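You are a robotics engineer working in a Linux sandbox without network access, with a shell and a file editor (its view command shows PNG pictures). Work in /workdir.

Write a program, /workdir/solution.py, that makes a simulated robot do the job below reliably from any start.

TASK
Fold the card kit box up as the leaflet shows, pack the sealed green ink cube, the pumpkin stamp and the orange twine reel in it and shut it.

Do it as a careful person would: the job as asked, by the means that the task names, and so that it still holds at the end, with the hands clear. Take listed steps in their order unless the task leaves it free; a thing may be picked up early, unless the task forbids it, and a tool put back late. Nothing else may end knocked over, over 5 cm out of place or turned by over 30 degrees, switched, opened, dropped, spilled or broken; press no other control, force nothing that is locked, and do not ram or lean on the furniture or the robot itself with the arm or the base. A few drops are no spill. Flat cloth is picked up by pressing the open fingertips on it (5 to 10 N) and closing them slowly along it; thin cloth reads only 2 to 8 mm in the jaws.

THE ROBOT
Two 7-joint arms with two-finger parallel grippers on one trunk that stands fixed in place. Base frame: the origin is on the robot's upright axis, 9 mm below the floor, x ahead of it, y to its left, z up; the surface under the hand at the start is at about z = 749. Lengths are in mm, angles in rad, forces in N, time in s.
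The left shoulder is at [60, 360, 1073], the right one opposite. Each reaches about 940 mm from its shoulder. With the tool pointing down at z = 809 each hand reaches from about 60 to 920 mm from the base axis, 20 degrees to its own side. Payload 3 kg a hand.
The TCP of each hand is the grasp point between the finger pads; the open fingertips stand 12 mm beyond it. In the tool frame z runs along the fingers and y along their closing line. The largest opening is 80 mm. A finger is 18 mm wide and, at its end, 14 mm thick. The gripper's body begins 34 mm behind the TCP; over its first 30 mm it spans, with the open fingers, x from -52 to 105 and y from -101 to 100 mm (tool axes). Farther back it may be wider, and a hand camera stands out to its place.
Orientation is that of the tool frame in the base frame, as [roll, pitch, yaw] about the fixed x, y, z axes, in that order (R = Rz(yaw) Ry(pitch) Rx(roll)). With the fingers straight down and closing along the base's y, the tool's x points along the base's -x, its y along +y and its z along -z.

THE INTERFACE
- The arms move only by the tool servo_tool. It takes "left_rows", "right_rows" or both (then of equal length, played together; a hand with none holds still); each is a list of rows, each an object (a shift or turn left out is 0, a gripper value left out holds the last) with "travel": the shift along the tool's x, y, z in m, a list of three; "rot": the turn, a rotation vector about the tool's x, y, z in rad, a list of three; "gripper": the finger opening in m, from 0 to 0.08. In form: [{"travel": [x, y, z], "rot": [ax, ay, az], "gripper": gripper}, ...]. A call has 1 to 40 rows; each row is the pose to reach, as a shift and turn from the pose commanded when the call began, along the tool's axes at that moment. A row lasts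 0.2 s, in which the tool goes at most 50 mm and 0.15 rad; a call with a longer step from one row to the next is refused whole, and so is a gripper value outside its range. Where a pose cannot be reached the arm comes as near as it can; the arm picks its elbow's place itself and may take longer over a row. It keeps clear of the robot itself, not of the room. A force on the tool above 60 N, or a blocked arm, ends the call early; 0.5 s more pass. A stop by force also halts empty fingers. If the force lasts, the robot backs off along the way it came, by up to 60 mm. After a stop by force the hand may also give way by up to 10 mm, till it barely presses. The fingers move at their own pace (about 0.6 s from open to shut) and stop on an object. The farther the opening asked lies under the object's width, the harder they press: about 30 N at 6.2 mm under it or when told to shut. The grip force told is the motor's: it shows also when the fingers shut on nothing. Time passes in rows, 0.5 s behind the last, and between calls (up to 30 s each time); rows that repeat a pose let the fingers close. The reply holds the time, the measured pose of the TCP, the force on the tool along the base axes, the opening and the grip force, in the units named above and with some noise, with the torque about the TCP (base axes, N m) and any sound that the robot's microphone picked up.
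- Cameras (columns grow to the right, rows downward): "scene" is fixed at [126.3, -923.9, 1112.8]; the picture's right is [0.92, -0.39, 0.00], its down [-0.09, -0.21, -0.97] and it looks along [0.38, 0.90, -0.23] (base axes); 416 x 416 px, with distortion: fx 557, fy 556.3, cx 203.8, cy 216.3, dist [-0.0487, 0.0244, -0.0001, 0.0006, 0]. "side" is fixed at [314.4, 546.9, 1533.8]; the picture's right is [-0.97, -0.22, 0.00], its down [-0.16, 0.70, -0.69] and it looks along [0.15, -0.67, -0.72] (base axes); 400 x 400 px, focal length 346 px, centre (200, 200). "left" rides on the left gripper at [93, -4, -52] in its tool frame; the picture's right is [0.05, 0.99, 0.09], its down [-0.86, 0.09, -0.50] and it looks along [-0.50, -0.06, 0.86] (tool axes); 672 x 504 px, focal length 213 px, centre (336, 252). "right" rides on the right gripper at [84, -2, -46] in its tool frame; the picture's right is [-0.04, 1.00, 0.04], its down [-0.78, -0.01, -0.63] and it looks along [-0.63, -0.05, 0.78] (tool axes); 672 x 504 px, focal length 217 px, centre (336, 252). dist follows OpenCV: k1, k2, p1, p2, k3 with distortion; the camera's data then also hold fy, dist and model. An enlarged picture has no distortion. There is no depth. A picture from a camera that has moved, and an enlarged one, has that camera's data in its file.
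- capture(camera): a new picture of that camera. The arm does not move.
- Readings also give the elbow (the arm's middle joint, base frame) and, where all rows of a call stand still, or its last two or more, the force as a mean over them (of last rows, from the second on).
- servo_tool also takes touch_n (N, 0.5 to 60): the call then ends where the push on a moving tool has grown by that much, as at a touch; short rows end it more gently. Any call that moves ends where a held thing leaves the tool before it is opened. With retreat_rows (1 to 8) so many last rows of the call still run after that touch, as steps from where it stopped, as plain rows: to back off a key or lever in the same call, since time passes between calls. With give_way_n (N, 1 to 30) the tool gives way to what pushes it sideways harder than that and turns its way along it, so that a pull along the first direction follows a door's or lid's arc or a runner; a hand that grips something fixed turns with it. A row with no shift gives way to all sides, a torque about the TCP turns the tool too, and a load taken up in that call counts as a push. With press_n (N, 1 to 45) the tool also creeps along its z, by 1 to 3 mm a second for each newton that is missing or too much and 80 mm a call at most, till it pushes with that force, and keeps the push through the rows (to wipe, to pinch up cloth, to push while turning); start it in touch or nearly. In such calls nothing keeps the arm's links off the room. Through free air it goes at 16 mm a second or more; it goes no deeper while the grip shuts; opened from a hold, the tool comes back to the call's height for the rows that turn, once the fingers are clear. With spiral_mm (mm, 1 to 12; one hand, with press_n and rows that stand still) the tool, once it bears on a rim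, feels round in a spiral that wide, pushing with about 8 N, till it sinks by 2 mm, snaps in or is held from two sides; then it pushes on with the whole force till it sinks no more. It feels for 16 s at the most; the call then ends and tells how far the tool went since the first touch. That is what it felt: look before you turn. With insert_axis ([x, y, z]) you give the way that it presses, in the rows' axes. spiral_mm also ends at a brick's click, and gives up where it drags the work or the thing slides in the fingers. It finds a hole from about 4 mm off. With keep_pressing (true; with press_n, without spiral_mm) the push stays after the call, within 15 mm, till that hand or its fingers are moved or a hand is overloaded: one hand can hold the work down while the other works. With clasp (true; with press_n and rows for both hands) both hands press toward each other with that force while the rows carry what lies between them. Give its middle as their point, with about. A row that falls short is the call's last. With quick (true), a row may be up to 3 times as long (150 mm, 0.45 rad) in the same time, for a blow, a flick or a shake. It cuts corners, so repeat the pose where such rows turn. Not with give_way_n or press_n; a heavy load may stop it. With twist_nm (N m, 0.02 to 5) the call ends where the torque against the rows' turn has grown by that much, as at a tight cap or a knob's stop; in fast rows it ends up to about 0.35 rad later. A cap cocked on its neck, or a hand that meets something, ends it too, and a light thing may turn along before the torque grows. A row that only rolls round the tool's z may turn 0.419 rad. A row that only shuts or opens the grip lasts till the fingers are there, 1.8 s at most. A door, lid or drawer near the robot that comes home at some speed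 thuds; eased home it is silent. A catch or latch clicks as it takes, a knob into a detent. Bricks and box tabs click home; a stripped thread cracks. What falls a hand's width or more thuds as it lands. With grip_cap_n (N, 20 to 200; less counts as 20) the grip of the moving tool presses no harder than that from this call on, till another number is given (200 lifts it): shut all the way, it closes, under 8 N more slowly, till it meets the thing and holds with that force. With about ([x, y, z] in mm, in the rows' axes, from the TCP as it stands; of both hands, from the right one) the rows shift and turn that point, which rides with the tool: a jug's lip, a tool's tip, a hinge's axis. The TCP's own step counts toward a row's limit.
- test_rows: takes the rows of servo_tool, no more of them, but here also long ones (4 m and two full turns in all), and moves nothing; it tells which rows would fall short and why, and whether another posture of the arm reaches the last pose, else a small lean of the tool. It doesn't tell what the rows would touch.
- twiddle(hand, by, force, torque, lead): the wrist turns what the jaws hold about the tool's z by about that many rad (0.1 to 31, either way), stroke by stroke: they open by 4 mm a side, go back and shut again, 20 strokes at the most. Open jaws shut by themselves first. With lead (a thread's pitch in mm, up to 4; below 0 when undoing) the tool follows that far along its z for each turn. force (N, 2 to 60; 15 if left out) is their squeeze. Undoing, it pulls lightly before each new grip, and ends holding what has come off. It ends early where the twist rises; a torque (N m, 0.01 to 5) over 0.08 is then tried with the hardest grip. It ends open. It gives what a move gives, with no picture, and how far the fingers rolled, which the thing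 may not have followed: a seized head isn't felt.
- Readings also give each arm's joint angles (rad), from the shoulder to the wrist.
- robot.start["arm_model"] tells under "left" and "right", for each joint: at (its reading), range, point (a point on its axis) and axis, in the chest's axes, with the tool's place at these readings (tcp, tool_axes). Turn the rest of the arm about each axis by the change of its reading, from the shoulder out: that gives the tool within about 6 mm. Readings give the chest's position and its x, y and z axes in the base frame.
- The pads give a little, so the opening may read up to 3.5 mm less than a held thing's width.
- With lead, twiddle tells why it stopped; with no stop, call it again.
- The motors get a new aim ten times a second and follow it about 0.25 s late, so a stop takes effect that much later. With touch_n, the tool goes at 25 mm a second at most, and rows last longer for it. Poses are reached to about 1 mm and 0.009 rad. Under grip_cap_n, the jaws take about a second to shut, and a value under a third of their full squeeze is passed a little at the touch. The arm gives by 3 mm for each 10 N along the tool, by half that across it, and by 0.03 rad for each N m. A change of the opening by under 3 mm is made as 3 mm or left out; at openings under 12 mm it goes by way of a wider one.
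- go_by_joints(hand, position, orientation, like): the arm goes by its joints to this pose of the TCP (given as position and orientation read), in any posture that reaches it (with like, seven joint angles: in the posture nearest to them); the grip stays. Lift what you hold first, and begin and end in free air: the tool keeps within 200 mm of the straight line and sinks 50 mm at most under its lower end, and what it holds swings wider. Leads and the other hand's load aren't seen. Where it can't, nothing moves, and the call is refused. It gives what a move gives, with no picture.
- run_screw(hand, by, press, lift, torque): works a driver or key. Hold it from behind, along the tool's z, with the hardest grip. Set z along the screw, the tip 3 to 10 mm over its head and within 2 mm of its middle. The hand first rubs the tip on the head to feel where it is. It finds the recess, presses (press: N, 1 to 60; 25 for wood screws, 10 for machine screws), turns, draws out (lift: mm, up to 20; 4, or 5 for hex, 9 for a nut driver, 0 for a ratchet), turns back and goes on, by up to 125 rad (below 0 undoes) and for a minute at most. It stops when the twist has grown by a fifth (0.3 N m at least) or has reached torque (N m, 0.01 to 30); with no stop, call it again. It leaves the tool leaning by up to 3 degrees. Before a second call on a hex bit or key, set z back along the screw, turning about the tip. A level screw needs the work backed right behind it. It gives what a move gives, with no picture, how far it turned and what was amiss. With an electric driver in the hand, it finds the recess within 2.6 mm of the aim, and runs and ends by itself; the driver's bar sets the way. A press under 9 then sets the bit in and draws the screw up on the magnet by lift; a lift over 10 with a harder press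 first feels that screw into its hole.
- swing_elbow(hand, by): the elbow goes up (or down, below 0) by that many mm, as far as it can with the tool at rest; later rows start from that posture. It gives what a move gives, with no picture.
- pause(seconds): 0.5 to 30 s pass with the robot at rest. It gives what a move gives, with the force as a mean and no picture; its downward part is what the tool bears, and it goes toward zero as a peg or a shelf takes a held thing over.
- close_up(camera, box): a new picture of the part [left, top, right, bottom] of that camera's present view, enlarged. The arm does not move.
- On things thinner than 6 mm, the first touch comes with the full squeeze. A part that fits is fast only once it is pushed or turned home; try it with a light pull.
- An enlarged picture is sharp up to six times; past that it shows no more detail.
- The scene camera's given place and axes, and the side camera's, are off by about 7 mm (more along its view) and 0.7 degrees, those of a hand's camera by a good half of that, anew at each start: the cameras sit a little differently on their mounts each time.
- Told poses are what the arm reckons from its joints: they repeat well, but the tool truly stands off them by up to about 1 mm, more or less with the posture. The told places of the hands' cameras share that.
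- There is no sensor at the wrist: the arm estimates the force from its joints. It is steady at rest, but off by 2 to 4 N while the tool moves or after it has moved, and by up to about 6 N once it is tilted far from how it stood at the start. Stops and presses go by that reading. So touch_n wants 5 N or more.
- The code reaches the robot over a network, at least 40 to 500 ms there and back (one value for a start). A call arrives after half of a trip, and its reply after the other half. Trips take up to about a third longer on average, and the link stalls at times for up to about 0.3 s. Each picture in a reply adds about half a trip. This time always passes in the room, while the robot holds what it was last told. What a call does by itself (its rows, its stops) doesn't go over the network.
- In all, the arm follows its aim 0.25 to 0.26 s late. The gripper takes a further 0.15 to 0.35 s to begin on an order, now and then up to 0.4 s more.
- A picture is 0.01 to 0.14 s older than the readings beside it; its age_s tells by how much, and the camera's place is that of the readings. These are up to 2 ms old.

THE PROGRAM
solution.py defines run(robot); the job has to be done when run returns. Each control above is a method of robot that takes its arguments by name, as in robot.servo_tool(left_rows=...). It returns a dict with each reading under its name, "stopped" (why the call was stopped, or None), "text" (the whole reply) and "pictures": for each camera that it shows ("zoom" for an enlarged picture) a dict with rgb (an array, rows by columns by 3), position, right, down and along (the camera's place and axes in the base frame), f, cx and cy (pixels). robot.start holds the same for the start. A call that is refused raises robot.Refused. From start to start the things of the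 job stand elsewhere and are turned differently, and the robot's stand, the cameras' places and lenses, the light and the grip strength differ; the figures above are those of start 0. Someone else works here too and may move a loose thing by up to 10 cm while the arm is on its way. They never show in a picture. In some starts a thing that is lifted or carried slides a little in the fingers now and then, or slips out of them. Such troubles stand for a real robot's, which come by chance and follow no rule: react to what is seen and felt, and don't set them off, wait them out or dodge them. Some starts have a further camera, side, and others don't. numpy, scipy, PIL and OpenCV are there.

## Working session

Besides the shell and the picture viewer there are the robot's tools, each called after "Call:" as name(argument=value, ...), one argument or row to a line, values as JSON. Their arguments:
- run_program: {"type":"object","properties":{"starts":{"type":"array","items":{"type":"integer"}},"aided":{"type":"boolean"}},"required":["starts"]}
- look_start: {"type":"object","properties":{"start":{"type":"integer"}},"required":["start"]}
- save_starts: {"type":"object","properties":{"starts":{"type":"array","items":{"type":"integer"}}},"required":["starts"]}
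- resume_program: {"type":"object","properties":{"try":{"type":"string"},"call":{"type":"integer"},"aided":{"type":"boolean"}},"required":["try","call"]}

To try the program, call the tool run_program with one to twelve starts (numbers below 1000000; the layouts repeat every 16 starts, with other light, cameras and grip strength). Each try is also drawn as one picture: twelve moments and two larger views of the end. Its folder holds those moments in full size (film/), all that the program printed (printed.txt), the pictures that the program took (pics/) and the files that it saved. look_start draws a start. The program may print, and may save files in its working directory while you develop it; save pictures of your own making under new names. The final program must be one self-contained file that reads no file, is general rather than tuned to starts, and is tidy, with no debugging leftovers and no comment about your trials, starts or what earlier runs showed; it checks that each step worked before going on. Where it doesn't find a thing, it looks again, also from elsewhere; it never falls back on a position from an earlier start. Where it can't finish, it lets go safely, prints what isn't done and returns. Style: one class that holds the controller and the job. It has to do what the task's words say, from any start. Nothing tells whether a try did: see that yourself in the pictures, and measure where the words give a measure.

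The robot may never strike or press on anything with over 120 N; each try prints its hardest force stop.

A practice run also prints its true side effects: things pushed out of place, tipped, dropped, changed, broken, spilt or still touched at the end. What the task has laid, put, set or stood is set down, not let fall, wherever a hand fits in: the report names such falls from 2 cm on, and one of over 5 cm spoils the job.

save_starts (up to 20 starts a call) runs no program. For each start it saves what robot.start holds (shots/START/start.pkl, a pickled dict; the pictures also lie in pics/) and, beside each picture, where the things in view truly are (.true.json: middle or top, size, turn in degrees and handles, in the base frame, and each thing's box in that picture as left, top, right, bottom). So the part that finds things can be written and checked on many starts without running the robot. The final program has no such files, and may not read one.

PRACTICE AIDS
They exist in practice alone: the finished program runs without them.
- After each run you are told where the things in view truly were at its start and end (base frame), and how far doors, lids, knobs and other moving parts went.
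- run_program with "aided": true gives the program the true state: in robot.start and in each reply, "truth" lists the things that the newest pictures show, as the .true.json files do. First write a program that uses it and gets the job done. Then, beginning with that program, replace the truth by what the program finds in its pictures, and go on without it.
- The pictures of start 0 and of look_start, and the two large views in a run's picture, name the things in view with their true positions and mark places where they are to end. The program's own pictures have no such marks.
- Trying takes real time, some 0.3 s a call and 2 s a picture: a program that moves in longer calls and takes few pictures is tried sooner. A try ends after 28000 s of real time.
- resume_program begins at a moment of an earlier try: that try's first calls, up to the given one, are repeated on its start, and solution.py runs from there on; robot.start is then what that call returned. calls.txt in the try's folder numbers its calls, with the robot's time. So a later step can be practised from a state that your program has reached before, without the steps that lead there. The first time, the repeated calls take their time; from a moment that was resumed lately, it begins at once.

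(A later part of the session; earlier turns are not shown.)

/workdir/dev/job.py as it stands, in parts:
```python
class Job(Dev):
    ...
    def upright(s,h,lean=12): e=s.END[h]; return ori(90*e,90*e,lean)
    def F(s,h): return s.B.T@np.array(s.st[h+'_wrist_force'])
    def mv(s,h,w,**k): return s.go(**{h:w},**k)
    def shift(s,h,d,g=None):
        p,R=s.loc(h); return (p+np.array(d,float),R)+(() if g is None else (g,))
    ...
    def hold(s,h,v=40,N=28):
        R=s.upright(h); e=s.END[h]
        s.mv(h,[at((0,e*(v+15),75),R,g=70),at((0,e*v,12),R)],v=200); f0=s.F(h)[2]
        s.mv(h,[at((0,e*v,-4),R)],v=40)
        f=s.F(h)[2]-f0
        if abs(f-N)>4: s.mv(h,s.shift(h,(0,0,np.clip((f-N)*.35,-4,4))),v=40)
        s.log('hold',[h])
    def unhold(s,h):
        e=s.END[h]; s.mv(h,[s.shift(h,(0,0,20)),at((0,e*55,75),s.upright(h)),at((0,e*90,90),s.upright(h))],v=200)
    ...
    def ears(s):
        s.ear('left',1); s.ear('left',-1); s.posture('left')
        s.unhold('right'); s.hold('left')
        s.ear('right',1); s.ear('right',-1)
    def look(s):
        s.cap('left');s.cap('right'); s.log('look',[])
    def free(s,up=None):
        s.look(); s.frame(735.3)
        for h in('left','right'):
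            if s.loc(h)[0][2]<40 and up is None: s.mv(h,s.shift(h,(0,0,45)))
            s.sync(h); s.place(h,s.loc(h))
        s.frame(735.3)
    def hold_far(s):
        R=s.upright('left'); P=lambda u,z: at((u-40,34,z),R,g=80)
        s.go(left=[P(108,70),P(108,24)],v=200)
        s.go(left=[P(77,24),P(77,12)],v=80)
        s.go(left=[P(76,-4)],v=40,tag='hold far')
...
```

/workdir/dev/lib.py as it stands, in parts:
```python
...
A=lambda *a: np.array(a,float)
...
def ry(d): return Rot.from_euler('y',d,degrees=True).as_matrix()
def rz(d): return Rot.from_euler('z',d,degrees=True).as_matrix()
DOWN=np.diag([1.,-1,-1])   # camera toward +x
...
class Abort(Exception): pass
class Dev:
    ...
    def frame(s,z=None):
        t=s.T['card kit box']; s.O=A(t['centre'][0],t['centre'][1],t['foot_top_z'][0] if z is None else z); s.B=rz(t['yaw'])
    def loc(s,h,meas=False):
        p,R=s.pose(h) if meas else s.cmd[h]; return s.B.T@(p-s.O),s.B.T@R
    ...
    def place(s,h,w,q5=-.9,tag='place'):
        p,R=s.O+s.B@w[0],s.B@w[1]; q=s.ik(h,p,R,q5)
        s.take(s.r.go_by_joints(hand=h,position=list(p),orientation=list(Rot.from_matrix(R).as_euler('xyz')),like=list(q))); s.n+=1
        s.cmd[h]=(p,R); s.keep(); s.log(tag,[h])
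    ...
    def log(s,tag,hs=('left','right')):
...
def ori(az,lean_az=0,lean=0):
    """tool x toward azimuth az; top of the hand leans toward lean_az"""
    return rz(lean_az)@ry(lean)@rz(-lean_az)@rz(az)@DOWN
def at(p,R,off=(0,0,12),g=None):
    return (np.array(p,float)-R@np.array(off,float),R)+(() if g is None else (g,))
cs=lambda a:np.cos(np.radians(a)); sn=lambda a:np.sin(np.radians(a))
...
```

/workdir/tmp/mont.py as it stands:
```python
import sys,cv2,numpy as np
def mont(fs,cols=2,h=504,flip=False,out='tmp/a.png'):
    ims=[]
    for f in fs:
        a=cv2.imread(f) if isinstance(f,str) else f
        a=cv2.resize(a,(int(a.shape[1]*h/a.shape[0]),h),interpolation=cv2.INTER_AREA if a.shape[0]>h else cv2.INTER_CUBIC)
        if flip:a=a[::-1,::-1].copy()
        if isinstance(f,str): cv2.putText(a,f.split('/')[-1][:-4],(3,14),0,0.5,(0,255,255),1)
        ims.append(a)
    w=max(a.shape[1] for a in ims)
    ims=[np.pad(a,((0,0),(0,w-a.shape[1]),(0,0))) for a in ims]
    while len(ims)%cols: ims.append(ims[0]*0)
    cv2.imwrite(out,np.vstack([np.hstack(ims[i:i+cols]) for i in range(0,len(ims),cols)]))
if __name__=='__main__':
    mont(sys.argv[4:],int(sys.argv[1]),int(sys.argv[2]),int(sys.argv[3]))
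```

Call:
resume_program(
  try="030_start1",
  call=73,
  aided=true,
)

```text
start 1: the program ran to its end; ended at 141 s after 9 calls; force stops 0; side effects: kit box is still touched; kit box right side is still touched; picture: runs/031_start1/film.png
truly, at the start (base frame, mm): card kit box middle [438.0, 200.0, 737.0], turned 0.0 degrees; sealed green ink cube middle [403.0, -104.0, 750.0], turned -125.0 degrees; card kit box inside top [438.0, 202.0, 738.0], turned 0.0 degrees; pumpkin stamp middle [492.0, -105.0, 751.0], turned 155.0 degrees; orange twine reel middle [568.0, -84.0, 752.0], turned -177.0 degrees; card kit box right side middle [535.0, 199.0, 737.0], turned to 0.0 degrees (shut 90.0, open 0.0); card kit box right back ear middle [535.0, 286.0, 737.0], turned to 0.0 degrees (shut 90.0, open 0.0); card kit box right front ear middle [535.0, 111.0, 737.0], turned to -0.0 degrees (shut 90.0, open 0.0); kit box leaflet middle [839.0, 225.0, 868.0], turned -72.0 degrees; kit goods tray middle [489.0, -88.0, 741.0], turned -98.0 degrees; card kit box back wall middle [438.0, 287.0, 737.0], turned to -0.0 degrees (shut 90.0, open 0.0); card kit box front wall middle [438.0, 113.0, 737.0], turned to -0.0 degrees (shut 90.0, open 0.0); card kit box right lid wing middle [526.0, 371.0, 737.0], turned to 0.0 degrees (shut 90.0, open 0.0); card kit box wall top middle [438.0, 89.0, 737.0], turned to -0.0 degrees (shut 90.0, open 0.0); card kit box inner wall middle [437.0, 65.0, 737.0], turned to 0.0 degrees (shut 90.0, open 0.0); card kit box lid middle [439.0, 369.0, 737.0], turned to -0.0 degrees (shut 90.0, open 0.0)
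truly, at the end (base frame, mm): card kit box middle [524.0, 207.0, 737.0], turned 2.0 degrees; sealed green ink cube middle [403.0, -104.0, 750.0], turned -125.0 degrees; card kit box inside top [524.0, 208.0, 738.0], turned 2.0 degrees; pumpkin stamp middle [492.0, -105.0, 751.0], turned 155.0 degrees; orange twine reel middle [568.0, -84.0, 752.0], turned -177.0 degrees; card kit box right back ear middle [578.0, 283.0, 758.0], turned to 62.3 degrees (shut 90.0, open 0.0); card kit box right side middle [601.0, 210.0, 758.0], turned to 89.1 degrees (shut 90.0, open 0.0); card kit box inner wall middle [529.0, 79.0, 755.0], turned to 3.1 degrees (shut 90.0, open 0.0); card kit box back wall middle [521.0, 294.0, 737.0], turned to 0.0 degrees (shut 90.0, open 0.0); card kit box wall top middle [529.0, 96.0, 739.0], turned to 37.6 degrees (shut 90.0, open 0.0); card kit box front wall middle [528.0, 120.0, 737.0], turned to 0.5 degrees (shut 90.0, open 0.0); card kit box right front ear middle [582.0, 132.0, 758.0], turned to 58.0 degrees (shut 90.0, open 0.0); card kit box left front ear middle [457.0, 127.0, 766.0], turned to 58.1 degrees (shut 90.0, open 0.0); card kit box left back ear middle [450.0, 279.0, 765.0], turned to 60.1 degrees (shut 90.0, open 0.0); card kit box left side middle [436.0, 203.0, 754.0], turned to 55.4 degrees (shut 90.0, open 0.0); card kit box lid middle [518.0, 376.0, 737.0], turned to -0.0 degrees (shut 90.0, open 0.0)
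truly, parts that move: card kit box right side turns from 90 (shut) to 0 (open) degrees: 0 at the start, 0 to 90.7 on the way, 89.1 at the end; card kit box right back ear turns from 90 (shut) to 0 (open) degrees: 0 at the start, 0 to 62.3 on the way, 62.3 at the end; card kit box right front ear turns from 90 (shut) to 0 (open) degrees: -0 at the start, -0 to 58 on the way, 58 at the end; card kit box back wall turns from 90 (shut) to 0 (open) degrees: -0 at the start, -0 to -0 on the way, 0 at the end; card kit box front wall turns from 90 (shut) to 0 (open) degrees: -0 at the start, -0 to 6.5 on the way, 0.5 at the end; card kit box right lid wing turns from 90 (shut) to 0 (open) degrees: 0 at the start, 0 to 0 on the way, 0 at the end; card kit box wall top turns from 90 (shut) to 0 (open) degrees: -0 at the start, -0 to 78.3 on the way, 37.6 at the end; card kit box inner wall turns from 90 (shut) to 0 (open) degrees: 0 at the start, 0 to 16.5 on the way, 3.1 at the end
74 pre2: r[ 0.5 -160.8 12.8] e[0.5 -0.6 -0.2] F[-1.6 -4. 1. ] g0.0 w-1.0 | Rs=89 Ls=55 Rfe=58 Lfe=58 Rbe=62 Lbe=60 fw=1 wt=1 iw=1 box[524, 206, 737],2,0
75 p2: r[ 0.6 -155. 36.3] e[0.6 -2.8 -0.7] F[-2.2 -8.8 0.8] g0.0 w-0.9 | Rs=89 Rfe=58 fw=6 wt=13 iw=12
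76 p2b: r[ 1. -147.4 43.8] e[1. -3.2 0.8] F[-0.3 -10. 3.2] g0.0 w-0.9 | Rs=89 fw=2 wt=28 iw=16 box[524, 207, 737],2,0
77 p2c: r[ 1.4 -135.8 46.4] e[1.4 -1.4 1.4] F[0.6 -6.4 3.3] g0.0 w-1.0 | fw=0 wt=50 iw=16
78 p2d: r[ 0.9 -124. 48.8] e[0.9 -1.5 -1.1] F[-0.7 -5. -0.6] g0.0 w-1.0 | Rs=89 fw=6 wt=61 iw=14
79 p3: r[ 0. -113.4 60.6] e[0. -0.2 -0.5] F[-0. -4.1 -1.2] g0.0 w-0.9 | Rfe=58 fw=6 wt=78 iw=14
80 p4: r[ -0.4 -105.5 70.5] e[-0.4 0.8 -0.6] F[-0.1 -1. -0.6] g0.0 w-0.9 | Rs=89 fw=0 wt=38 iw=3
82 look: |
```

```bash
cd /workdir
cat > dev/run.py <<'E'
def main(s):
    h='right'; R=s.upright(h,10)
    P=lambda d,z,R=R: at((0,d-66.5,z),R,(-8.75,0,12),0)
    s.mv(h,[P(-85,60),P(-88,20)],v=150)
    s.mv(h,[P(-78,18),P(-62,24),P(-50,22),P(-44,15)],v=50,tag='in')
    s.mv(h,[P(-38,15)],v=30,tag='pre')
    for a in(29,40,52,65,80,92):
        s.mv(h,[P(2-42*cs(a),1.5+42*sn(a))],v=20,tag='a%d'%a)
    s.look()
E
sh dev/mk 31 80
```

```text
(no output)
```

Call:
resume_program(
  try="031_start1",
  call=80,
  aided=true,
)

```text
start 1: the program ran to its end; ended at 154 s after 11 calls; force stops 0; side effects: kit box is still touched; kit box inner is still touched; kit box right side is still touched; picture: runs/032_start1/film.png
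truly, at the start (base frame, mm): card kit box middle [438.0, 200.0, 737.0], turned 0.0 degrees; sealed green ink cube middle [403.0, -104.0, 750.0], turned -125.0 degrees; card kit box inside top [438.0, 202.0, 738.0], turned 0.0 degrees; pumpkin stamp middle [492.0, -105.0, 751.0], turned 155.0 degrees; orange twine reel middle [568.0, -84.0, 752.0], turned -177.0 degrees; card kit box right side middle [535.0, 199.0, 737.0], turned to 0.0 degrees (shut 90.0, open 0.0); card kit box right back ear middle [535.0, 286.0, 737.0], turned to 0.0 degrees (shut 90.0, open 0.0); card kit box right front ear middle [535.0, 111.0, 737.0], turned to -0.0 degrees (shut 90.0, open 0.0); kit box leaflet middle [839.0, 225.0, 868.0], turned -72.0 degrees; kit goods tray middle [489.0, -88.0, 741.0], turned -98.0 degrees; card kit box back wall middle [438.0, 287.0, 737.0], turned to -0.0 degrees (shut 90.0, open 0.0); card kit box front wall middle [438.0, 113.0, 737.0], turned to -0.0 degrees (shut 90.0, open 0.0); card kit box right lid wing middle [526.0, 371.0, 737.0], turned to 0.0 degrees (shut 90.0, open 0.0); card kit box wall top middle [438.0, 89.0, 737.0], turned to -0.0 degrees (shut 90.0, open 0.0); card kit box inner wall middle [437.0, 65.0, 737.0], turned to 0.0 degrees (shut 90.0, open 0.0); card kit box lid middle [439.0, 369.0, 737.0], turned to -0.0 degrees (shut 90.0, open 0.0)
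truly, at the end (base frame, mm): card kit box middle [522.0, 210.0, 737.0], turned 2.0 degrees; sealed green ink cube middle [403.0, -104.0, 750.0], turned -125.0 degrees; card kit box inside top [522.0, 211.0, 738.0], turned 2.0 degrees; pumpkin stamp middle [492.0, -105.0, 751.0], turned 155.0 degrees; orange twine reel middle [568.0, -84.0, 752.0], turned -177.0 degrees; card kit box inner wall middle [525.0, 137.0, 776.0], turned to 9.8 degrees (shut 90.0, open 0.0); card kit box wall top middle [526.0, 115.0, 766.0], turned to 105.3 degrees (shut 90.0, open 0.0); card kit box front wall middle [525.0, 128.0, 751.0], turned to 41.4 degrees (shut 90.0, open 0.0); card kit box right back ear middle [578.0, 286.0, 760.0], turned to 62.3 degrees (shut 90.0, open 0.0); card kit box right side middle [602.0, 212.0, 757.0], turned to 82.7 degrees (shut 90.0, open 0.0); card kit box right front ear middle [578.0, 152.0, 760.0], turned to 97.8 degrees (shut 90.0, open 0.0); card kit box back wall middle [519.0, 297.0, 737.0], turned to 0.2 degrees (shut 90.0, open 0.0); card kit box left front ear middle [456.0, 152.0, 768.0], turned to 107.1 degrees (shut 90.0, open 0.0); card kit box left back ear middle [448.0, 282.0, 765.0], turned to 60.1 degrees (shut 90.0, open 0.0); card kit box left side middle [434.0, 207.0, 754.0], turned to 54.7 degrees (shut 90.0, open 0.0); card kit box lid middle [517.0, 379.0, 737.0], turned to -0.2 degrees (shut 90.0, open 0.0)
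truly, parts that move: card kit box right side turns from 90 (shut) to 0 (open) degrees: 0 at the start, 0 to 89.2 on the way, 82.7 at the end; card kit box right back ear turns from 90 (shut) to 0 (open) degrees: 0 at the start, 0 to 62.3 on the way, 62.3 at the end; card kit box right front ear turns from 90 (shut) to 0 (open) degrees: -0 at the start, -0 to 97.8 on the way, 97.8 at the end; card kit box back wall turns from 90 (shut) to 0 (open) degrees: -0 at the start, -0 to 1.2 on the way, 0.2 at the end; card kit box front wall turns from 90 (shut) to 0 (open) degrees: -0 at the start, -0.2 to 41.4 on the way, 41.4 at the end; card kit box right lid wing turns from 90 (shut) to 0 (open) degrees: 0 at the start, 0 to 0 on the way, 0 at the end; card kit box wall top turns from 90 (shut) to 0 (open) degrees: -0 at the start, -0 to 105.3 on the way, 105.3 at the end; card kit box inner wall turns from 90 (shut) to 0 (open) degrees: 0 at the start, 0 to 16.5 on the way, 9.8 at the end
82 in: r[ 0.5 -123.6 39.3] e[0.5 -2.4 14. ] F[-9.6 -18. 32.4] g0.0 w-1.0 | Rs=89 Ls=55 Rfe=58 Lfe=58 Rbe=62 Lbe=60 fw=-0 wt=70 iw=11 box[524, 207, 737],2,0
83 pre: r[ 0.1 -118.3 23.5] e[0.1 -3.1 -1.8] F[-3.8 -10.4 -0.8] g0.0 w-1.0 | Rs=89 Rfe=58 fw=7 wt=72 iw=6 box[525, 207, 737],2,0
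84 a29: r[ 0.1 -116.2 28.6] e[0.1 -4.2 -3.6] F[-2.3 -11.9 -3.8] g0.0 w-1.0 | Rs=86 Rfe=59 fw=11 wt=73 bw=1 box[524, 207, 738],2,1
85 a40: r[ -0.4 -112.2 35.6] e[-0.4 -4.8 -3.2] F[-3.7 -15. -2.6] g0.0 w-1.0 | Rs=83 Rfe=60 fw=18 wt=79 bw=1 box[524, 208, 738],2,1
86 a52: r[ 0.8 -101.4 45.6] e[0.8 -0.3 0.7] F[-1.2 -5. 0.7] g0.0 w-0.9 | Rs=82 Ls=55 Rfe=59 Lfe=70 fw=13 wt=96 iw=10 bw=0 lid=-0 box[523, 210, 737],2,0
87 a65: r[ 0.3 -94.3 49.6] e[0.3 -1.3 -0.3] F[-0.4 -5.2 0.7] g0.0 w-0.9 | Rs=82 Ls=55 Rfe=66 Lfe=78 fw=16 wt=103 iw=10
88 a80: r[ 0.4 -83.5 53. ] e[0.4 -1. -0.2] F[-2.1 -7.1 1.4] g0.0 w-0.9 | Ls=55 Rfe=83 Lfe=94 fw=30 wt=105 box[522, 210, 737],2,0
89 a92: r[ 0.2 -75.1 54.4] e[0.2 -1.3 0.6] F[-1.9 -7.6 2.7] g0.0 w-0.9 | Rs=83 Rfe=98 Lfe=107 fw=41 wt=105 iw=10
91 look: | Lfe=107
```

```bash
cd /workdir
python3 - <<'E'
j=open('dev/job.py').read()
j=j[:j.index("    def hold_far")]+'''    def hold2(s,h,u,v,g,lean,N=28):
        R=s.upright(h,lean); e=s.END[h]; P=lambda z,dv=0: at((u,e*(v+dv),z),R,(8.75,0,12),g)
        s.mv(h,[P(70,10),P(12)],v=200); f0=s.F(h)[2]
        s.mv(h,[P(-7)],v=40)
        f=s.F(h)[2]-f0
        if abs(f-N)>4: s.mv(h,s.shift(h,(0,0,np.clip((f-N)*.35,-4,4))),v=40)
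        s.log('hold',[h])
    def hold_side(s,h,v,lean):
        e=s.END[h]; R=s.upright(h,lean); P=lambda u,z: at((e*(u-40),e*v,z),R,(8.75,0,12),80)
        s.mv(h,[P(108,70),P(108,24)],v=200)
        s.mv(h,[P(77,24),P(77,12)],v=80,tag='side')
        s.mv(h,[P(76,-7)],v=40,tag='hold side')
    def crease_front(s,u=-25):
        h='right'
        P=lambda d,z,lean=5,g=60: at((u,d-66.5,z),ori(180,270,lean),(0,-g/2,12),g)
        s.place(h,P(-96,90))
        s.mv(h,[P(-96,8)],v=200)
        s.mv(h,[P(-96,-1)],v=30); p,R=s.loc(h,1); z=(p+R@A(0,-30,12))[2]+.5; print(z)
        s.mv(h,[P(-96,z),P(-90,z),P(-84.5,z+.3)],v=30,tag='pre')
        s.mv(h,[P(-84.5,8)],v=16,hold=1,tag='p1')
        s.mv(h,[P(-93,6),P(-93,z),P(-85,z)],v=30,tag='pre2')
        s.mv(h,[P(-83,13),P(-77,25),P(-69,30,10)],v=30,tag='p2')
        s.mv(h,[P(-60,31,16),P(-54,30,20)],v=40,tag='p3')
        if s.T['card kit box wall top']['now']<25: raise Abort()
        s.mv(h,[P(-54,30,20,g) for g in(50,40,30,20,10)],v=40,tag='narrow')
        K=lambda a,l,g=0: at((u,-66.5-41*cs(a),1.5+41*sn(a)),ori(180,270,l),(0,0,12+30),g)
        s.mv(h,[K(2,20)],hold=3,grip_cap_n=20,tag='pinch')
        s.mv(h,[K(15,20),K(30,20)],v=40,tag='k30')
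        s.mv(h,[K(45,20),K(60,17)],v=40,tag='k60')
        s.mv(h,[K(75,12),K(90,5)],v=40,tag='k90')
        s.mv(h,[K(100,3)],v=40,hold=5,tag='k100')
        s.mv(h,[K(85,10,40)]*3,v=60); s.mv(h,s.shift(h,(0,-30,35)),tag='rel')
'''
open('dev/job.py','w').write(j)
E
cat > dev/run.py <<'E'
def main(s):
    s.n=54; s.free()
    s.hold2('left',25,38,56,20); s.crease_front()
    s.look()
E
sh dev/mk
```

```text
(no output)
```

Call:
resume_program(
  try="026_start1",
  call=54,
  aided=true,
)

```text
start 1: the program ran to its end; ended at 140 s after 25 calls; force stops 0; side effects: kit box is still touched; picture: runs/033_start1/film.png
truly, at the start (base frame, mm): card kit box middle [438.0, 200.0, 737.0], turned 0.0 degrees; sealed green ink cube middle [403.0, -104.0, 750.0], turned -125.0 degrees; card kit box inside top [438.0, 202.0, 738.0], turned 0.0 degrees; pumpkin stamp middle [492.0, -105.0, 751.0], turned 155.0 degrees; orange twine reel middle [568.0, -84.0, 752.0], turned -177.0 degrees; card kit box right side middle [535.0, 199.0, 737.0], turned to 0.0 degrees (shut 90.0, open 0.0); card kit box right back ear middle [535.0, 286.0, 737.0], turned to 0.0 degrees (shut 90.0, open 0.0); card kit box right front ear middle [535.0, 111.0, 737.0], turned to -0.0 degrees (shut 90.0, open 0.0); kit box leaflet middle [839.0, 225.0, 868.0], turned -72.0 degrees; kit goods tray middle [489.0, -88.0, 741.0], turned -98.0 degrees; card kit box back wall middle [438.0, 287.0, 737.0], turned to -0.0 degrees (shut 90.0, open 0.0); card kit box front wall middle [438.0, 113.0, 737.0], turned to -0.0 degrees (shut 90.0, open 0.0); card kit box right lid wing middle [526.0, 371.0, 737.0], turned to 0.0 degrees (shut 90.0, open 0.0); card kit box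 wall top middle [438.0, 89.0, 737.0], turned to -0.0 degrees (shut 90.0, open 0.0); card kit box inner wall middle [437.0, 65.0, 737.0], turned to 0.0 degrees (shut 90.0, open 0.0); card kit box lid middle [439.0, 369.0, 737.0], turned to -0.0 degrees (shut 90.0, open 0.0)
truly, at the end (base frame, mm): card kit box middle [526.0, 206.0, 737.0], turned 2.0 degrees; sealed green ink cube middle [403.0, -104.0, 750.0], turned -125.0 degrees; card kit box inside top [526.0, 207.0, 738.0], turned 2.0 degrees; pumpkin stamp middle [492.0, -105.0, 751.0], turned 155.0 degrees; orange twine reel middle [568.0, -84.0, 752.0], turned -177.0 degrees; card kit box back wall middle [524.0, 293.0, 737.0], turned to 0.3 degrees (shut 90.0, open 0.0); card kit box right back ear middle [596.0, 282.0, 766.0], turned to 62.3 degrees (shut 90.0, open 0.0); card kit box inner wall middle [529.0, 100.0, 791.0], turned to 1.5 degrees (shut 90.0, open 0.0); card kit box right side middle [615.0, 208.0, 753.0], turned to 53.0 degrees (shut 90.0, open 0.0); card kit box wall top middle [529.0, 110.0, 770.0], turned to 17.4 degrees (shut 90.0, open 0.0); card kit box left front ear middle [455.0, 127.0, 767.0], turned to 58.1 degrees (shut 90.0, open 0.0); card kit box front wall middle [529.0, 125.0, 752.0], turned to 46.8 degrees (shut 90.0, open 0.0); card kit box left back ear middle [450.0, 278.0, 765.0], turned to 60.1 degrees (shut 90.0, open 0.0); card kit box left side middle [436.0, 203.0, 753.0], turned to 50.0 degrees (shut 90.0, open 0.0); card kit box right front ear middle [600.0, 131.0, 766.0], turned to 58.4 degrees (shut 90.0, open 0.0); card kit box lid middle [521.0, 375.0, 737.0], turned to -0.1 degrees (shut 90.0, open 0.0)
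truly, parts that move: card kit box right side turns from 90 (shut) to 0 (open) degrees: 0 at the start, 0 to 59.2 on the way, 53 at the end; card kit box right back ear turns from 90 (shut) to 0 (open) degrees: 0 at the start, 0 to 62.3 on the way, 62.3 at the end; card kit box right front ear turns from 90 (shut) to 0 (open) degrees: -0 at the start, -0 to 93.8 on the way, 58.4 at the end; card kit box back wall turns from 90 (shut) to 0 (open) degrees: -0 at the start, -0 to 1.6 on the way, 0.3 at the end; card kit box front wall turns from 90 (shut) to 0 (open) degrees: -0 at the start, -0 to 92.2 on the way, 46.8 at the end; card kit box right lid wing turns from 90 (shut) to 0 (open) degrees: 0 at the start, 0 to 0 on the way, 0 at the end; card kit box wall top turns from 90 (shut) to 0 (open) degrees: -0 at the start, -0 to 35.8 on the way, 17.4 at the end; card kit box inner wall turns from 90 (shut) to 0 (open) degrees: 0 at the start, -9.6 to 23.9 on the way, 1.5 at the end
56 look: | Rs=59 Ls=55 Rfe=58 Lfe=58 Rbe=62 Lbe=60 box[525, 205, 737],2,0
58 place: l[0.8 41.1 52.4] e[0.2 -0.2 0.5] F[0.3 1. -1.9] g69.8 w-0.9 | Rs=59
59 place: r[-39.2 -107.8 84.9] e[0.7 0.3 -0.8] F[-0.1 -1.3 0.4] g0.0 w-0.9 | 
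61 hold: l[24.9 34.2 17.1] e[-0.1 0.3 9.8] F[-6.9 2.5 27.7] g55.8 w-0.9 | Rfe=58
62 place: r[-24.8 -133.6 104.9] e[0.2 0. 0.3] F[-0.4 -1.3 -0.2] g0.0 w-0.8 | 
2.12378682550003
65 pre: r[-24.9 -125.8 16. ] e[0.1 -3.6 -1. ] F[-1.7 -9. 1.2] g61.2 w-1.0 | 
66 p1: r[-24.4 -125.3 20.8] e[0.6 -3.2 -1.8] F[-3. -9.9 -0.5] g61.2 w-1.0 | fw=2 wt=1 iw=1 box[526, 205, 737],2,0
67 pre2: r[-25.1 -125.4 16.1] e[-0.1 -2.7 -0.6] F[-2.2 -8. 1.6] g61.2 w-1.0 | fw=1 box[526, 206, 737],2,0
68 p2: r[-24.4 -110.2 48.2] e[0.6 -2.2 1.2] F[0.1 -9. 3.7] g60.8 w-0.9 | fw=-0 wt=28 iw=24
69 p3: r[-24.6 -97.1 51.6] e[0.4 -0.7 0.1] F[-1.5 -4.7 0.1] g60.5 w-0.9 | fw=8 wt=34 iw=24
70 narrow: r[-25.1 -120.3 42.7] e[-0.1 -0.4 -0.3] F[-1.4 -2.9 -1. ] g10.1 w-1.0 | fw=11 wt=34 iw=20
71 pinch: r[-24.7 -120.9 42.6] e[0.3 0.9 0.2] F[0.4 -0.9 -0.5] g2.7 w-1.0 | fw=11 wt=36 iw=23
72 k30: r[-25.2 -114.9 59.1] e[-0.2 1.5 -2.4] F[1.8 1.5 -7.6] g2.7 w-1.0 | fw=31 wt=24 iw=14 bw=1 box[526, 206, 738],2,1
73 k60: r[-24.7 -99.5 74.6] e[0.3 -0.2 -2.6] F[1.4 -1.2 -6.8] g2.7 w-0.9 | Rs=54 Ls=51 Rfe=66 Lfe=64 fw=55 wt=13 iw=4 bw=2 box[526, 205, 739],2,2
74 k90: r[-24.3 -71.1 81.7] e[0.7 -0.9 -2.6] F[1.7 -4.4 -5. ] g2.7 w-0.9 | Rs=53 Ls=50 Rfe=86 Lfe=85 fw=84 wt=7 iw=-4 bw=1 box[526, 205, 738],2,1
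75 k100: r[-24.5 -63.3 81.3] e[0.5 -1.7 -2.5] F[2.2 -6. -5.7] g2.7 w-0.9 | Rfe=94 Lfe=94 fw=92 wt=5 iw=-10 bw=1
77 rel: r[-25.1 -106.7 117.6] e[-0.1 0.7 -1.1] F[0.5 -1. -1.4] g39.8 w-0.8 | Rfe=58 Lfe=58 fw=47 wt=17 iw=2 bw=0 lid=-0 box[526, 206, 737],2,0
79 look: |
```

```bash
cd /workdir
cat > dev/run.py <<'E'
def main(s):
    s.n=54; s.free()
    s.hold('left'); s.hold_side('right',38,12); s.unhold('left'); s.hold_side('left',54,20); s.look()
    s.unhold('right'); s.look()
    s.crease_front()
    s.look()
E
sh dev/mk
```

```text
(no output)
```

Call:
resume_program(
  try="026_start1",
  call=54,
  aided=true,
)

```text
start 1: the program ran to its end; ended at 127 s after 19 calls; force stops 1, the hardest at 67 N; side effects: kit box right back ear is still touched; picture: runs/034_start1/film.png
truly, at the start (base frame, mm): card kit box middle [438.0, 200.0, 737.0], turned 0.0 degrees; sealed green ink cube middle [403.0, -104.0, 750.0], turned -125.0 degrees; card kit box inside top [438.0, 202.0, 738.0], turned 0.0 degrees; pumpkin stamp middle [492.0, -105.0, 751.0], turned 155.0 degrees; orange twine reel middle [568.0, -84.0, 752.0], turned -177.0 degrees; card kit box right side middle [535.0, 199.0, 737.0], turned to 0.0 degrees (shut 90.0, open 0.0); card kit box right back ear middle [535.0, 286.0, 737.0], turned to 0.0 degrees (shut 90.0, open 0.0); card kit box right front ear middle [535.0, 111.0, 737.0], turned to -0.0 degrees (shut 90.0, open 0.0); kit box leaflet middle [839.0, 225.0, 868.0], turned -72.0 degrees; kit goods tray middle [489.0, -88.0, 741.0], turned -98.0 degrees; card kit box back wall middle [438.0, 287.0, 737.0], turned to -0.0 degrees (shut 90.0, open 0.0); card kit box front wall middle [438.0, 113.0, 737.0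], turned to -0.0 degrees (shut 90.0, open 0.0); card kit box right lid wing middle [526.0, 371.0, 737.0], turned to 0.0 degrees (shut 90.0, open 0.0); card kit box wall top middle [438.0, 89.0, 737.0], turned to -0.0 degrees (shut 90.0, open 0.0); card kit box inner wall middle [437.0, 65.0, 737.0], turned to 0.0 degrees (shut 90.0, open 0.0); card kit box lid middle [439.0, 369.0, 737.0], turned to -0.0 degrees (shut 90.0, open 0.0)
truly, at the end (base frame, mm): card kit box middle [534.0, 192.0, 738.0], turned 16.0 degrees; sealed green ink cube middle [403.0, -104.0, 750.0], turned -125.0 degrees; card kit box inside top [534.0, 194.0, 740.0], turned 16.0 degrees; pumpkin stamp middle [492.0, -105.0, 751.0], turned 155.0 degrees; orange twine reel middle [568.0, -84.0, 752.0], turned -177.0 degrees; card kit box right back ear middle [575.0, 286.0, 761.0], turned to 50.6 degrees (shut 90.0, open 0.0); card kit box back wall middle [511.0, 276.0, 737.0], turned to 1.1 degrees (shut 90.0, open 0.0); card kit box right side middle [613.0, 215.0, 758.0], turned to 74.9 degrees (shut 90.0, open 0.0); card kit box left front ear middle [487.0, 100.0, 769.0], turned to 57.8 degrees (shut 90.0, open 0.0); card kit box front wall middle [558.0, 108.0, 740.0], turned to 0.0 degrees (shut 90.0, open 0.0); card kit box wall top middle [565.0, 86.0, 740.0], turned to -0.0 degrees (shut 90.0, open 0.0); card kit box right front ear middle [614.0, 135.0, 765.0], turned to 57.7 degrees (shut 90.0, open 0.0); card kit box left side middle [449.0, 169.0, 755.0], turned to 55.4 degrees (shut 90.0, open 0.0); card kit box inner wall middle [571.0, 63.0, 741.0], turned to -0.0 degrees (shut 90.0, open 0.0); card kit box left back ear middle [445.0, 246.0, 765.0], turned to 60.1 degrees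 (shut 90.0, open 0.0); card kit box lid middle [488.0, 355.0, 737.0], turned to -0.0 degrees (shut 90.0, open 0.0)
truly, parts that move: card kit box right side turns from 90 (shut) to 0 (open) degrees: 0 at the start, 0 to 92.6 on the way, 74.9 at the end; card kit box right back ear turns from 90 (shut) to 0 (open) degrees: 0 at the start, 0 to 62.3 on the way, 50.6 at the end; card kit box right front ear turns from 90 (shut) to 0 (open) degrees: -0 at the start, -0 to 57.9 on the way, 57.7 at the end; card kit box back wall turns from 90 (shut) to 0 (open) degrees: -0 at the start, -0 to 1.1 on the way, 1.1 at the end; card kit box front wall turns from 90 (shut) to 0 (open) degrees: -0 at the start, -0 to -0 on the way, 0 at the end; card kit box right lid wing turns from 90 (shut) to 0 (open) degrees: 0 at the start, 0 to 0 on the way, 0 at the end; card kit box wall top turns from 90 (shut) to 0 (open) degrees: -0 at the start, -0 to -0 on the way, -0 at the end; card kit box inner wall turns from 90 (shut) to 0 (open) degrees: 0 at the start, 0 to 0 on the way, -0 at the end
56 look: | Rs=59 Ls=55 Rfe=58 Lfe=58 Rbe=62 Lbe=60 box[525, 205, 737],2,0
58 place: l[0.7 41.1 51.8] e[0.1 -0.2 -0.1] F[0.3 0.6 -0.9] g69.8 w-0.9 | Rs=59
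59 place: r[-39.2 -107.7 84.9] e[0.6 0.3 -0.8] F[-0.5 -1. 0.3] g0.0 w-0.9 | 
61 hold: l[0.3 43.1 16.5] e[0.3 0.6 8.8] F[-7.1 4.2 26.3] g70.2 w-1.0 | 
63 side: r[-37.7 -31.7 26.9] e[-0.7 0.2 1.3] F[-2.6 -1.4 3.8] g80.0 w-1.0 | Ls=90 Rfe=58 Lfe=58
64 hold side: r[-37.4 -31.2 16.4] e[-1.4 0.7 9.8] F[-11.1 -9.8 23.1] g80.0 w-1.0 | Ls=90 box[526, 205, 737],2,0
67 side: l[40.4 50.9 30.7] e[3.4 1. 4.4] F[8.3 0.3 7.4] g80.0 w-0.8 rot1 | Rs=93 Ls=88 box[529, 206, 737],2,0
68 hold side: l[41.3 50.9 17.4] e[5.3 1. 10.1] F[9.2 0.7 24.4] g80.0 w-0.9 | Rs=91 Ls=88 box[528, 206, 737],2,0
70 look: | Rs=90
  ! ['stopped in row 4 (left hand): the force on the tool passed its limit at 67 N (the readings are from after the stop); the commanded pose is now the measured one']
71 ABORT: l[40.8 49.5 17.3] e[4.8 -0.4 10. ] F[-0.2 -1.9 3.9] g79.6 w-0.8 rot4 el[288.0, 538.0, 1223.8] q[-0.88, 0.91, 0.84, 2.26, -0.81, 0.39, -0.93] r[-1.1 -81.2 91.4] e[-1.1 11.3 -10.3] F[0.4 -1.1 -0.8] g80.0 w-0.9 el[350.1, -304.0, 1212.0] q[-0.03, 0.96, 0.9, 1.78, -0.89, 0.7, -0.34] | Rs=75 Ls=55 Rfe=58 Lfe=58 Rbe=52 bw=0 box[534, 192, 737],16,0
73 look: | Rs=75 Rbe=51 bw=1 box[534, 192, 738],16,1
```

```bash
cd /workdir && ls runs/034_start1/pics runs/034_start1/film && python3 tmp/mont.py 2 504 0 runs/034_start1/pics/*9_left.png runs/034_start1/pics/0*_right.png 2>&1 | tail -1
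```

```text
runs/034_start1/film:
00_102s.png
01_102s.png
02_108s.png
03_108s.png
04_108s.png
05_114s.png
06_114s.png
07_120s.png
08_120s.png
09_120s.png
10_127s.png
11_127s.png

runs/034_start1/pics:
076_left.json
076_left.png
077_right.json
077_right.png
093_left.json
093_left.png
094_right.json
094_right.png
096_left.json
096_left.png
097_right.json
097_right.png
AttributeError: 'NoneType' object has no attribute 'shape'
```

```bash
cd /workdir && python3 tmp/mont.py 2 504 0 runs/034_start1/pics/093_left.png runs/034_start1/pics/094_right.png; sed -n 55,80p runs/034_start1/calls.txt | tr '\n' ';'
```

```text
55 103.5 s capture;56 103.9 s capture;57 105.3 s servo_tool;58 107.1 s go_by_joints;59 108.1 s go_by_joints;60 109.5 s servo_tool;61 110.9 s servo_tool;62 112.7 s servo_tool;63 114.1 s servo_tool;64 115.5 s servo_tool;65 117.9 s servo_tool;66 120.5 s servo_tool;67 121.8 s servo_tool;68 123.2 s servo_tool;69 123.5 s capture;70 124.0 s capture;71 125.9 s servo_tool;72 126.2 s capture;73 126.6 s capture;
```

View /workdir/tmp/a.png

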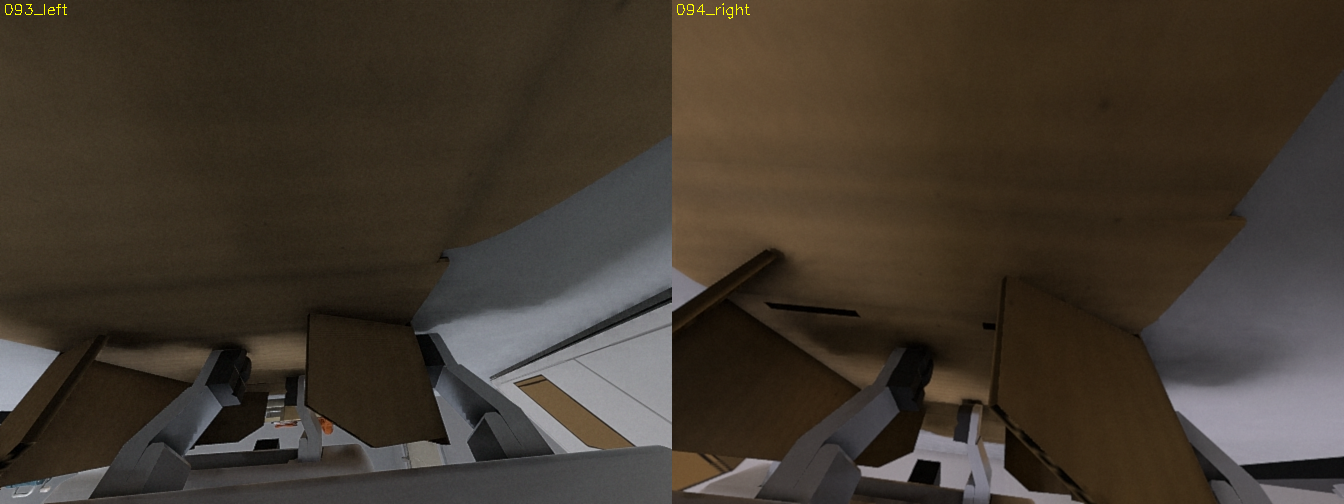

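```bash
cd /workdir && cat > dev/run.py <<'E'
def main(s):
    s.mv('right',[s.shift('right',(0,0,16)),s.shift('right',(-14,0,35)),s.shift('right',(-20,0,85))],v=100,tag='off'); s.look()
    s.crease_front()
    s.look()
E
sh dev/mk 34 68
```

```text
(no output)
```

Call:
resume_program(
  try="034_start1",
  call=68,
  aided=true,
)

```text
start 1: the program ran to its end; ended at 157 s after 21 calls; force stops 0; side effects: kit box is still touched; kit box right side is still touched; kit box right back ear is still touched; picture: runs/035_start1/film.png
truly, at the start (base frame, mm): card kit box middle [438.0, 200.0, 737.0], turned 0.0 degrees; sealed green ink cube middle [403.0, -104.0, 750.0], turned -125.0 degrees; card kit box inside top [438.0, 202.0, 738.0], turned 0.0 degrees; pumpkin stamp middle [492.0, -105.0, 751.0], turned 155.0 degrees; orange twine reel middle [568.0, -84.0, 752.0], turned -177.0 degrees; card kit box right side middle [535.0, 199.0, 737.0], turned to 0.0 degrees (shut 90.0, open 0.0); card kit box right back ear middle [535.0, 286.0, 737.0], turned to 0.0 degrees (shut 90.0, open 0.0); card kit box right front ear middle [535.0, 111.0, 737.0], turned to -0.0 degrees (shut 90.0, open 0.0); kit box leaflet middle [839.0, 225.0, 868.0], turned -72.0 degrees; kit goods tray middle [489.0, -88.0, 741.0], turned -98.0 degrees; card kit box back wall middle [438.0, 287.0, 737.0], turned to -0.0 degrees (shut 90.0, open 0.0); card kit box front wall middle [438.0, 113.0, 737.0], turned to -0.0 degrees (shut 90.0, open 0.0); card kit box right lid wing middle [526.0, 371.0, 737.0], turned to 0.0 degrees (shut 90.0, open 0.0); card kit box wall top middle [438.0, 89.0, 737.0], turned to -0.0 degrees (shut 90.0, open 0.0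); card kit box inner wall middle [437.0, 65.0, 737.0], turned to 0.0 degrees (shut 90.0, open 0.0); card kit box lid middle [439.0, 369.0, 737.0], turned to -0.0 degrees (shut 90.0, open 0.0)
truly, at the end (base frame, mm): card kit box middle [523.0, 208.0, 737.0], turned 2.0 degrees; sealed green ink cube middle [403.0, -104.0, 750.0], turned -125.0 degrees; card kit box inside top [523.0, 209.0, 738.0], turned 2.0 degrees; pumpkin stamp middle [492.0, -105.0, 751.0], turned 155.0 degrees; orange twine reel middle [568.0, -84.0, 752.0], turned -177.0 degrees; card kit box right back ear middle [579.0, 284.0, 760.0], turned to 62.1 degrees (shut 90.0, open 0.0); card kit box back wall middle [520.0, 295.0, 737.0], turned to 0.0 degrees (shut 90.0, open 0.0); card kit box right side middle [602.0, 211.0, 757.0], turned to 82.6 degrees (shut 90.0, open 0.0); card kit box inner wall middle [526.0, 101.0, 791.0], turned to 2.7 degrees (shut 90.0, open 0.0); card kit box wall top middle [526.0, 111.0, 769.0], turned to 19.5 degrees (shut 90.0, open 0.0); card kit box left front ear middle [453.0, 128.0, 767.0], turned to 58.1 degrees (shut 90.0, open 0.0); card kit box front wall middle [526.0, 127.0, 752.0], turned to 45.0 degrees (shut 90.0, open 0.0); card kit box left back ear middle [446.0, 280.0, 765.0], turned to 60.0 degrees (shut 90.0, open 0.0); card kit box right front ear middle [579.0, 142.0, 760.0], turned to 79.2 degrees (shut 90.0, open 0.0); card kit box lid middle [517.0, 377.0, 737.0], turned to -0.1 degrees (shut 90.0, open 0.0); card kit box right lid wing middle [604.0, 382.0, 737.0], turned to 0.0 degrees (shut 90.0, open 0.0)
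truly, parts that move: card kit box right side turns from 90 (shut) to 0 (open) degrees: 0 at the start, 0 to 92.6 on the way, 82.6 at the end; card kit box right back ear turns from 90 (shut) to 0 (open) degrees: 0 at the start, 0 to 62.3 on the way, 62.1 at the end; card kit box right front ear turns from 90 (shut) to 0 (open) degrees: -0 at the start, -0 to 90.6 on the way, 79.2 at the end; card kit box back wall turns from 90 (shut) to 0 (open) degrees: -0 at the start, -0 to 7 on the way, 0 at the end; card kit box front wall turns from 90 (shut) to 0 (open) degrees: -0 at the start, -0 to 90.6 on the way, 45 at the end; card kit box right lid wing turns from 90 (shut) to 0 (open) degrees: 0 at the start, 0 to 0 on the way, 0 at the end; card kit box wall top turns from 90 (shut) to 0 (open) degrees: -0 at the start, -0 to 41 on the way, 19.5 at the end; card kit box inner wall turns from 90 (shut) to 0 (open) degrees: 0 at the start, -10.5 to 35.8 on the way, 2.7 at the end
69 off: r[-55.7 -31.7 91.3] e[0.3 0.3 -0.3] F[-1.1 -0.7 -1.2] g80.0 w-0.9 | Rs=90 Ls=55 Rfe=58 Lfe=58 Rbe=62 Lbe=60 box[528, 206, 737],2,0
71 look: | Rs=90
72 place: r[-24.7 -133.7 104. ] e[0.3 -0.1 -0.6] F[-0.3 -0.4 0.1] g80.0 w-0.8 | Rs=90 Lbe=60 box[527, 206, 737],2,0
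2.237070895043477
75 pre: r[-24.5 -125.5 16.4] e[0.5 -3.4 -0.7] F[-2.4 -10. 1.7] g60.8 w-1.0 | Rs=90 box[526, 206, 737],2,0
76 p1: r[-25. -125.2 20.4] e[0. -3. -2.2] F[-1.1 -7.9 -1.2] g60.8 w-1.0 | fw=2 wt=1 iw=1
77 pre2: r[-24.1 -125.2 16.3] e[0.9 -2.6 -0.5] F[-0.2 -7.3 2. ] g60.8 w-1.0 | fw=1
78 p2: r[-23.9 -111.2 47.5] e[1.1 -3.2 0.5] F[-0.2 -9.3 2.3] g60.8 w-0.9 | Rs=90 fw=-0 wt=24 iw=26 box[526, 207, 737],2,0
79 p3: r[-24.3 -97.5 52.3] e[0.7 -1.1 0.8] F[-0.5 -6.4 2.5] g60.5 w-1.0 | fw=4 wt=29 iw=36
80 narrow: r[-24.7 -120.5 43.1] e[0.3 -0.6 0.1] F[0.8 -1.2 1.3] g9.4 w-1.0 | Rs=90 fw=5 wt=33 iw=31
81 pinch: r[-25.3 -122.1 41.6] e[-0.3 -0.3 -0.8] F[0.2 -3.2 1.1] g2.7 w-1.0 | Rs=89 fw=6 wt=34 iw=31 box[525, 207, 737],2,0
82 k30: r[-25.7 -119.2 59.8] e[-0.7 -2.8 -1.7] F[-3.2 -10.8 -2.3] g2.7 w-1.0 | Rs=88 Rfe=58 fw=8 wt=34 iw=25 bw=5 box[525, 207, 743],2,5
83 k60: r[-25.8 -105.5 75.4] e[-0.8 -6.2 -1.8] F[-7.6 -22.1 2.1] g4.3 w-0.9 rot1 | Rs=82 Rfe=61 fw=20 wt=41 iw=15 bw=7 box[525, 209, 745],2,7
84 k90: r[-25.9 -70.5 82.6] e[-0.9 -0.4 -1.7] F[-2.2 -6. -0.7] g2.7 w-0.9 | Rs=83 Ls=50 Rfe=88 Lfe=83 fw=81 wt=9 iw=-3 bw=0 box[524, 209, 737],2,0
85 k100: r[-26.1 -61.4 83.2] e[-1.1 0.2 -0.6] F[-3.2 -6.7 1.2] g2.7 w-0.9 | Rfe=91 Lfe=92 fw=91 wt=9 iw=-10
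87 rel: r[-24.7 -107.1 118.1] e[0.3 0.3 -0.6] F[-1.2 -1.5 -0.5] g39.8 w-0.8 | Rs=83 Rfe=79 Lfe=58 Rbe=62 fw=45 wt=20 iw=3 lid=-0 box[523, 208, 737],2,0
89 look: | fw=45
```

```bash
cd /workdir
python3 - <<'E'
j=open('dev/job.py').read()
a=j.index("    def hold_side"); b=j.index("    def crease_front")
j=j[:a]+'''    def hold_far(s,v=26,lean=20):
        h='left'; R=ry(-6)@s.upright(h,lean)
        def P(u,z):
            p=at((0,v,z),R,(8.75,-54,12))[0]; p[0]=u-(R@A(0,40,-5))[0]; return p,R,80
        s.mv(h,[P(108,65),P(108,14)],v=200)
        s.mv(h,[P(77,12)],v=80,tag='side')
        s.mv(h,[P(76.5,-8)],v=40,tag='hold side')
'''+j[b:]+'''    def roll(s):
        h='right'
        def P(u,d,z,az=0,tilt=24,lean=16):
            R=rz(az)@ry(-tilt)@s.upright(h,lean)
            p=at((0,d-66.5,z),R,(0,-40,12))[0]; p[0]=u-(R@A(0,40,12))[0]; return p,R,80
        s.mv(h,[P(-114,-75,100),P(-114,-70,60)],v=150,tag='span')
        s.mv(h,[P(-114,-34,58,-10),P(-114,-13,58,-17)],v=60,tag='up')
        s.mv(h,[P(-79,-11,58,-17)],v=50,tag='side in'); s.look()
        for w in((-78.5,0,60,-12),(-77.5,12,54,-4,21,12),(-77,24,45,0,15,8),(-77,32,37,0,9,5)): s.mv(h,[P(*w)],v=40,tag='roll')
        s.look()
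    def lock(s):
        h='right'; u=2
        s.mv('left',[s.shift('left',(0,0,18)),s.shift('left',(10,10,60)),s.shift('left',(0,130,100))],v=150,tag='away')
        Q=lambda d,z,az,tilt,g=80: at((u,d-66.5,z),rz(az)@ry(-tilt)@ori(270),(0,-g/2,12),g)
        s.mv(h,[Q(32,37,0,-10)],tag='over')
        s.mv(h,[Q(30,35,45,-11),Q(28,33,90,-8)],tag='swung')
        s.mv(h,[Q(26,26,90,0),Q(24,22,90,0,60),Q(22,20,90,0,40)],v=60,tag='down'); s.look()
        s.mv(h,[Q(3.5+g/2,17,90,0,g) for g in(30,22)],v=30,hold=2,tag='close')
        s.mv(h,[Q(3.5+g/2,17,90,0,g) for g in(14,)],v=30,hold=2,tag='close')
        s.mv(h,[Q(3.5+g/2,17,90,0,g) for g in(7,)],v=30,hold=2,tag='close')
'''
open('dev/job.py','w').write(j)
E
cat > dev/run.py <<'E'
def main(s):
    s.n=54; s.free()
    s.unhold('left'); s.hold('right'); s.hold_far(); s.unhold('right')
    s.crease_front(); s.look(); s.frame(735.3); s.roll()
E
sh dev/mk
```

```text
(no output)
```

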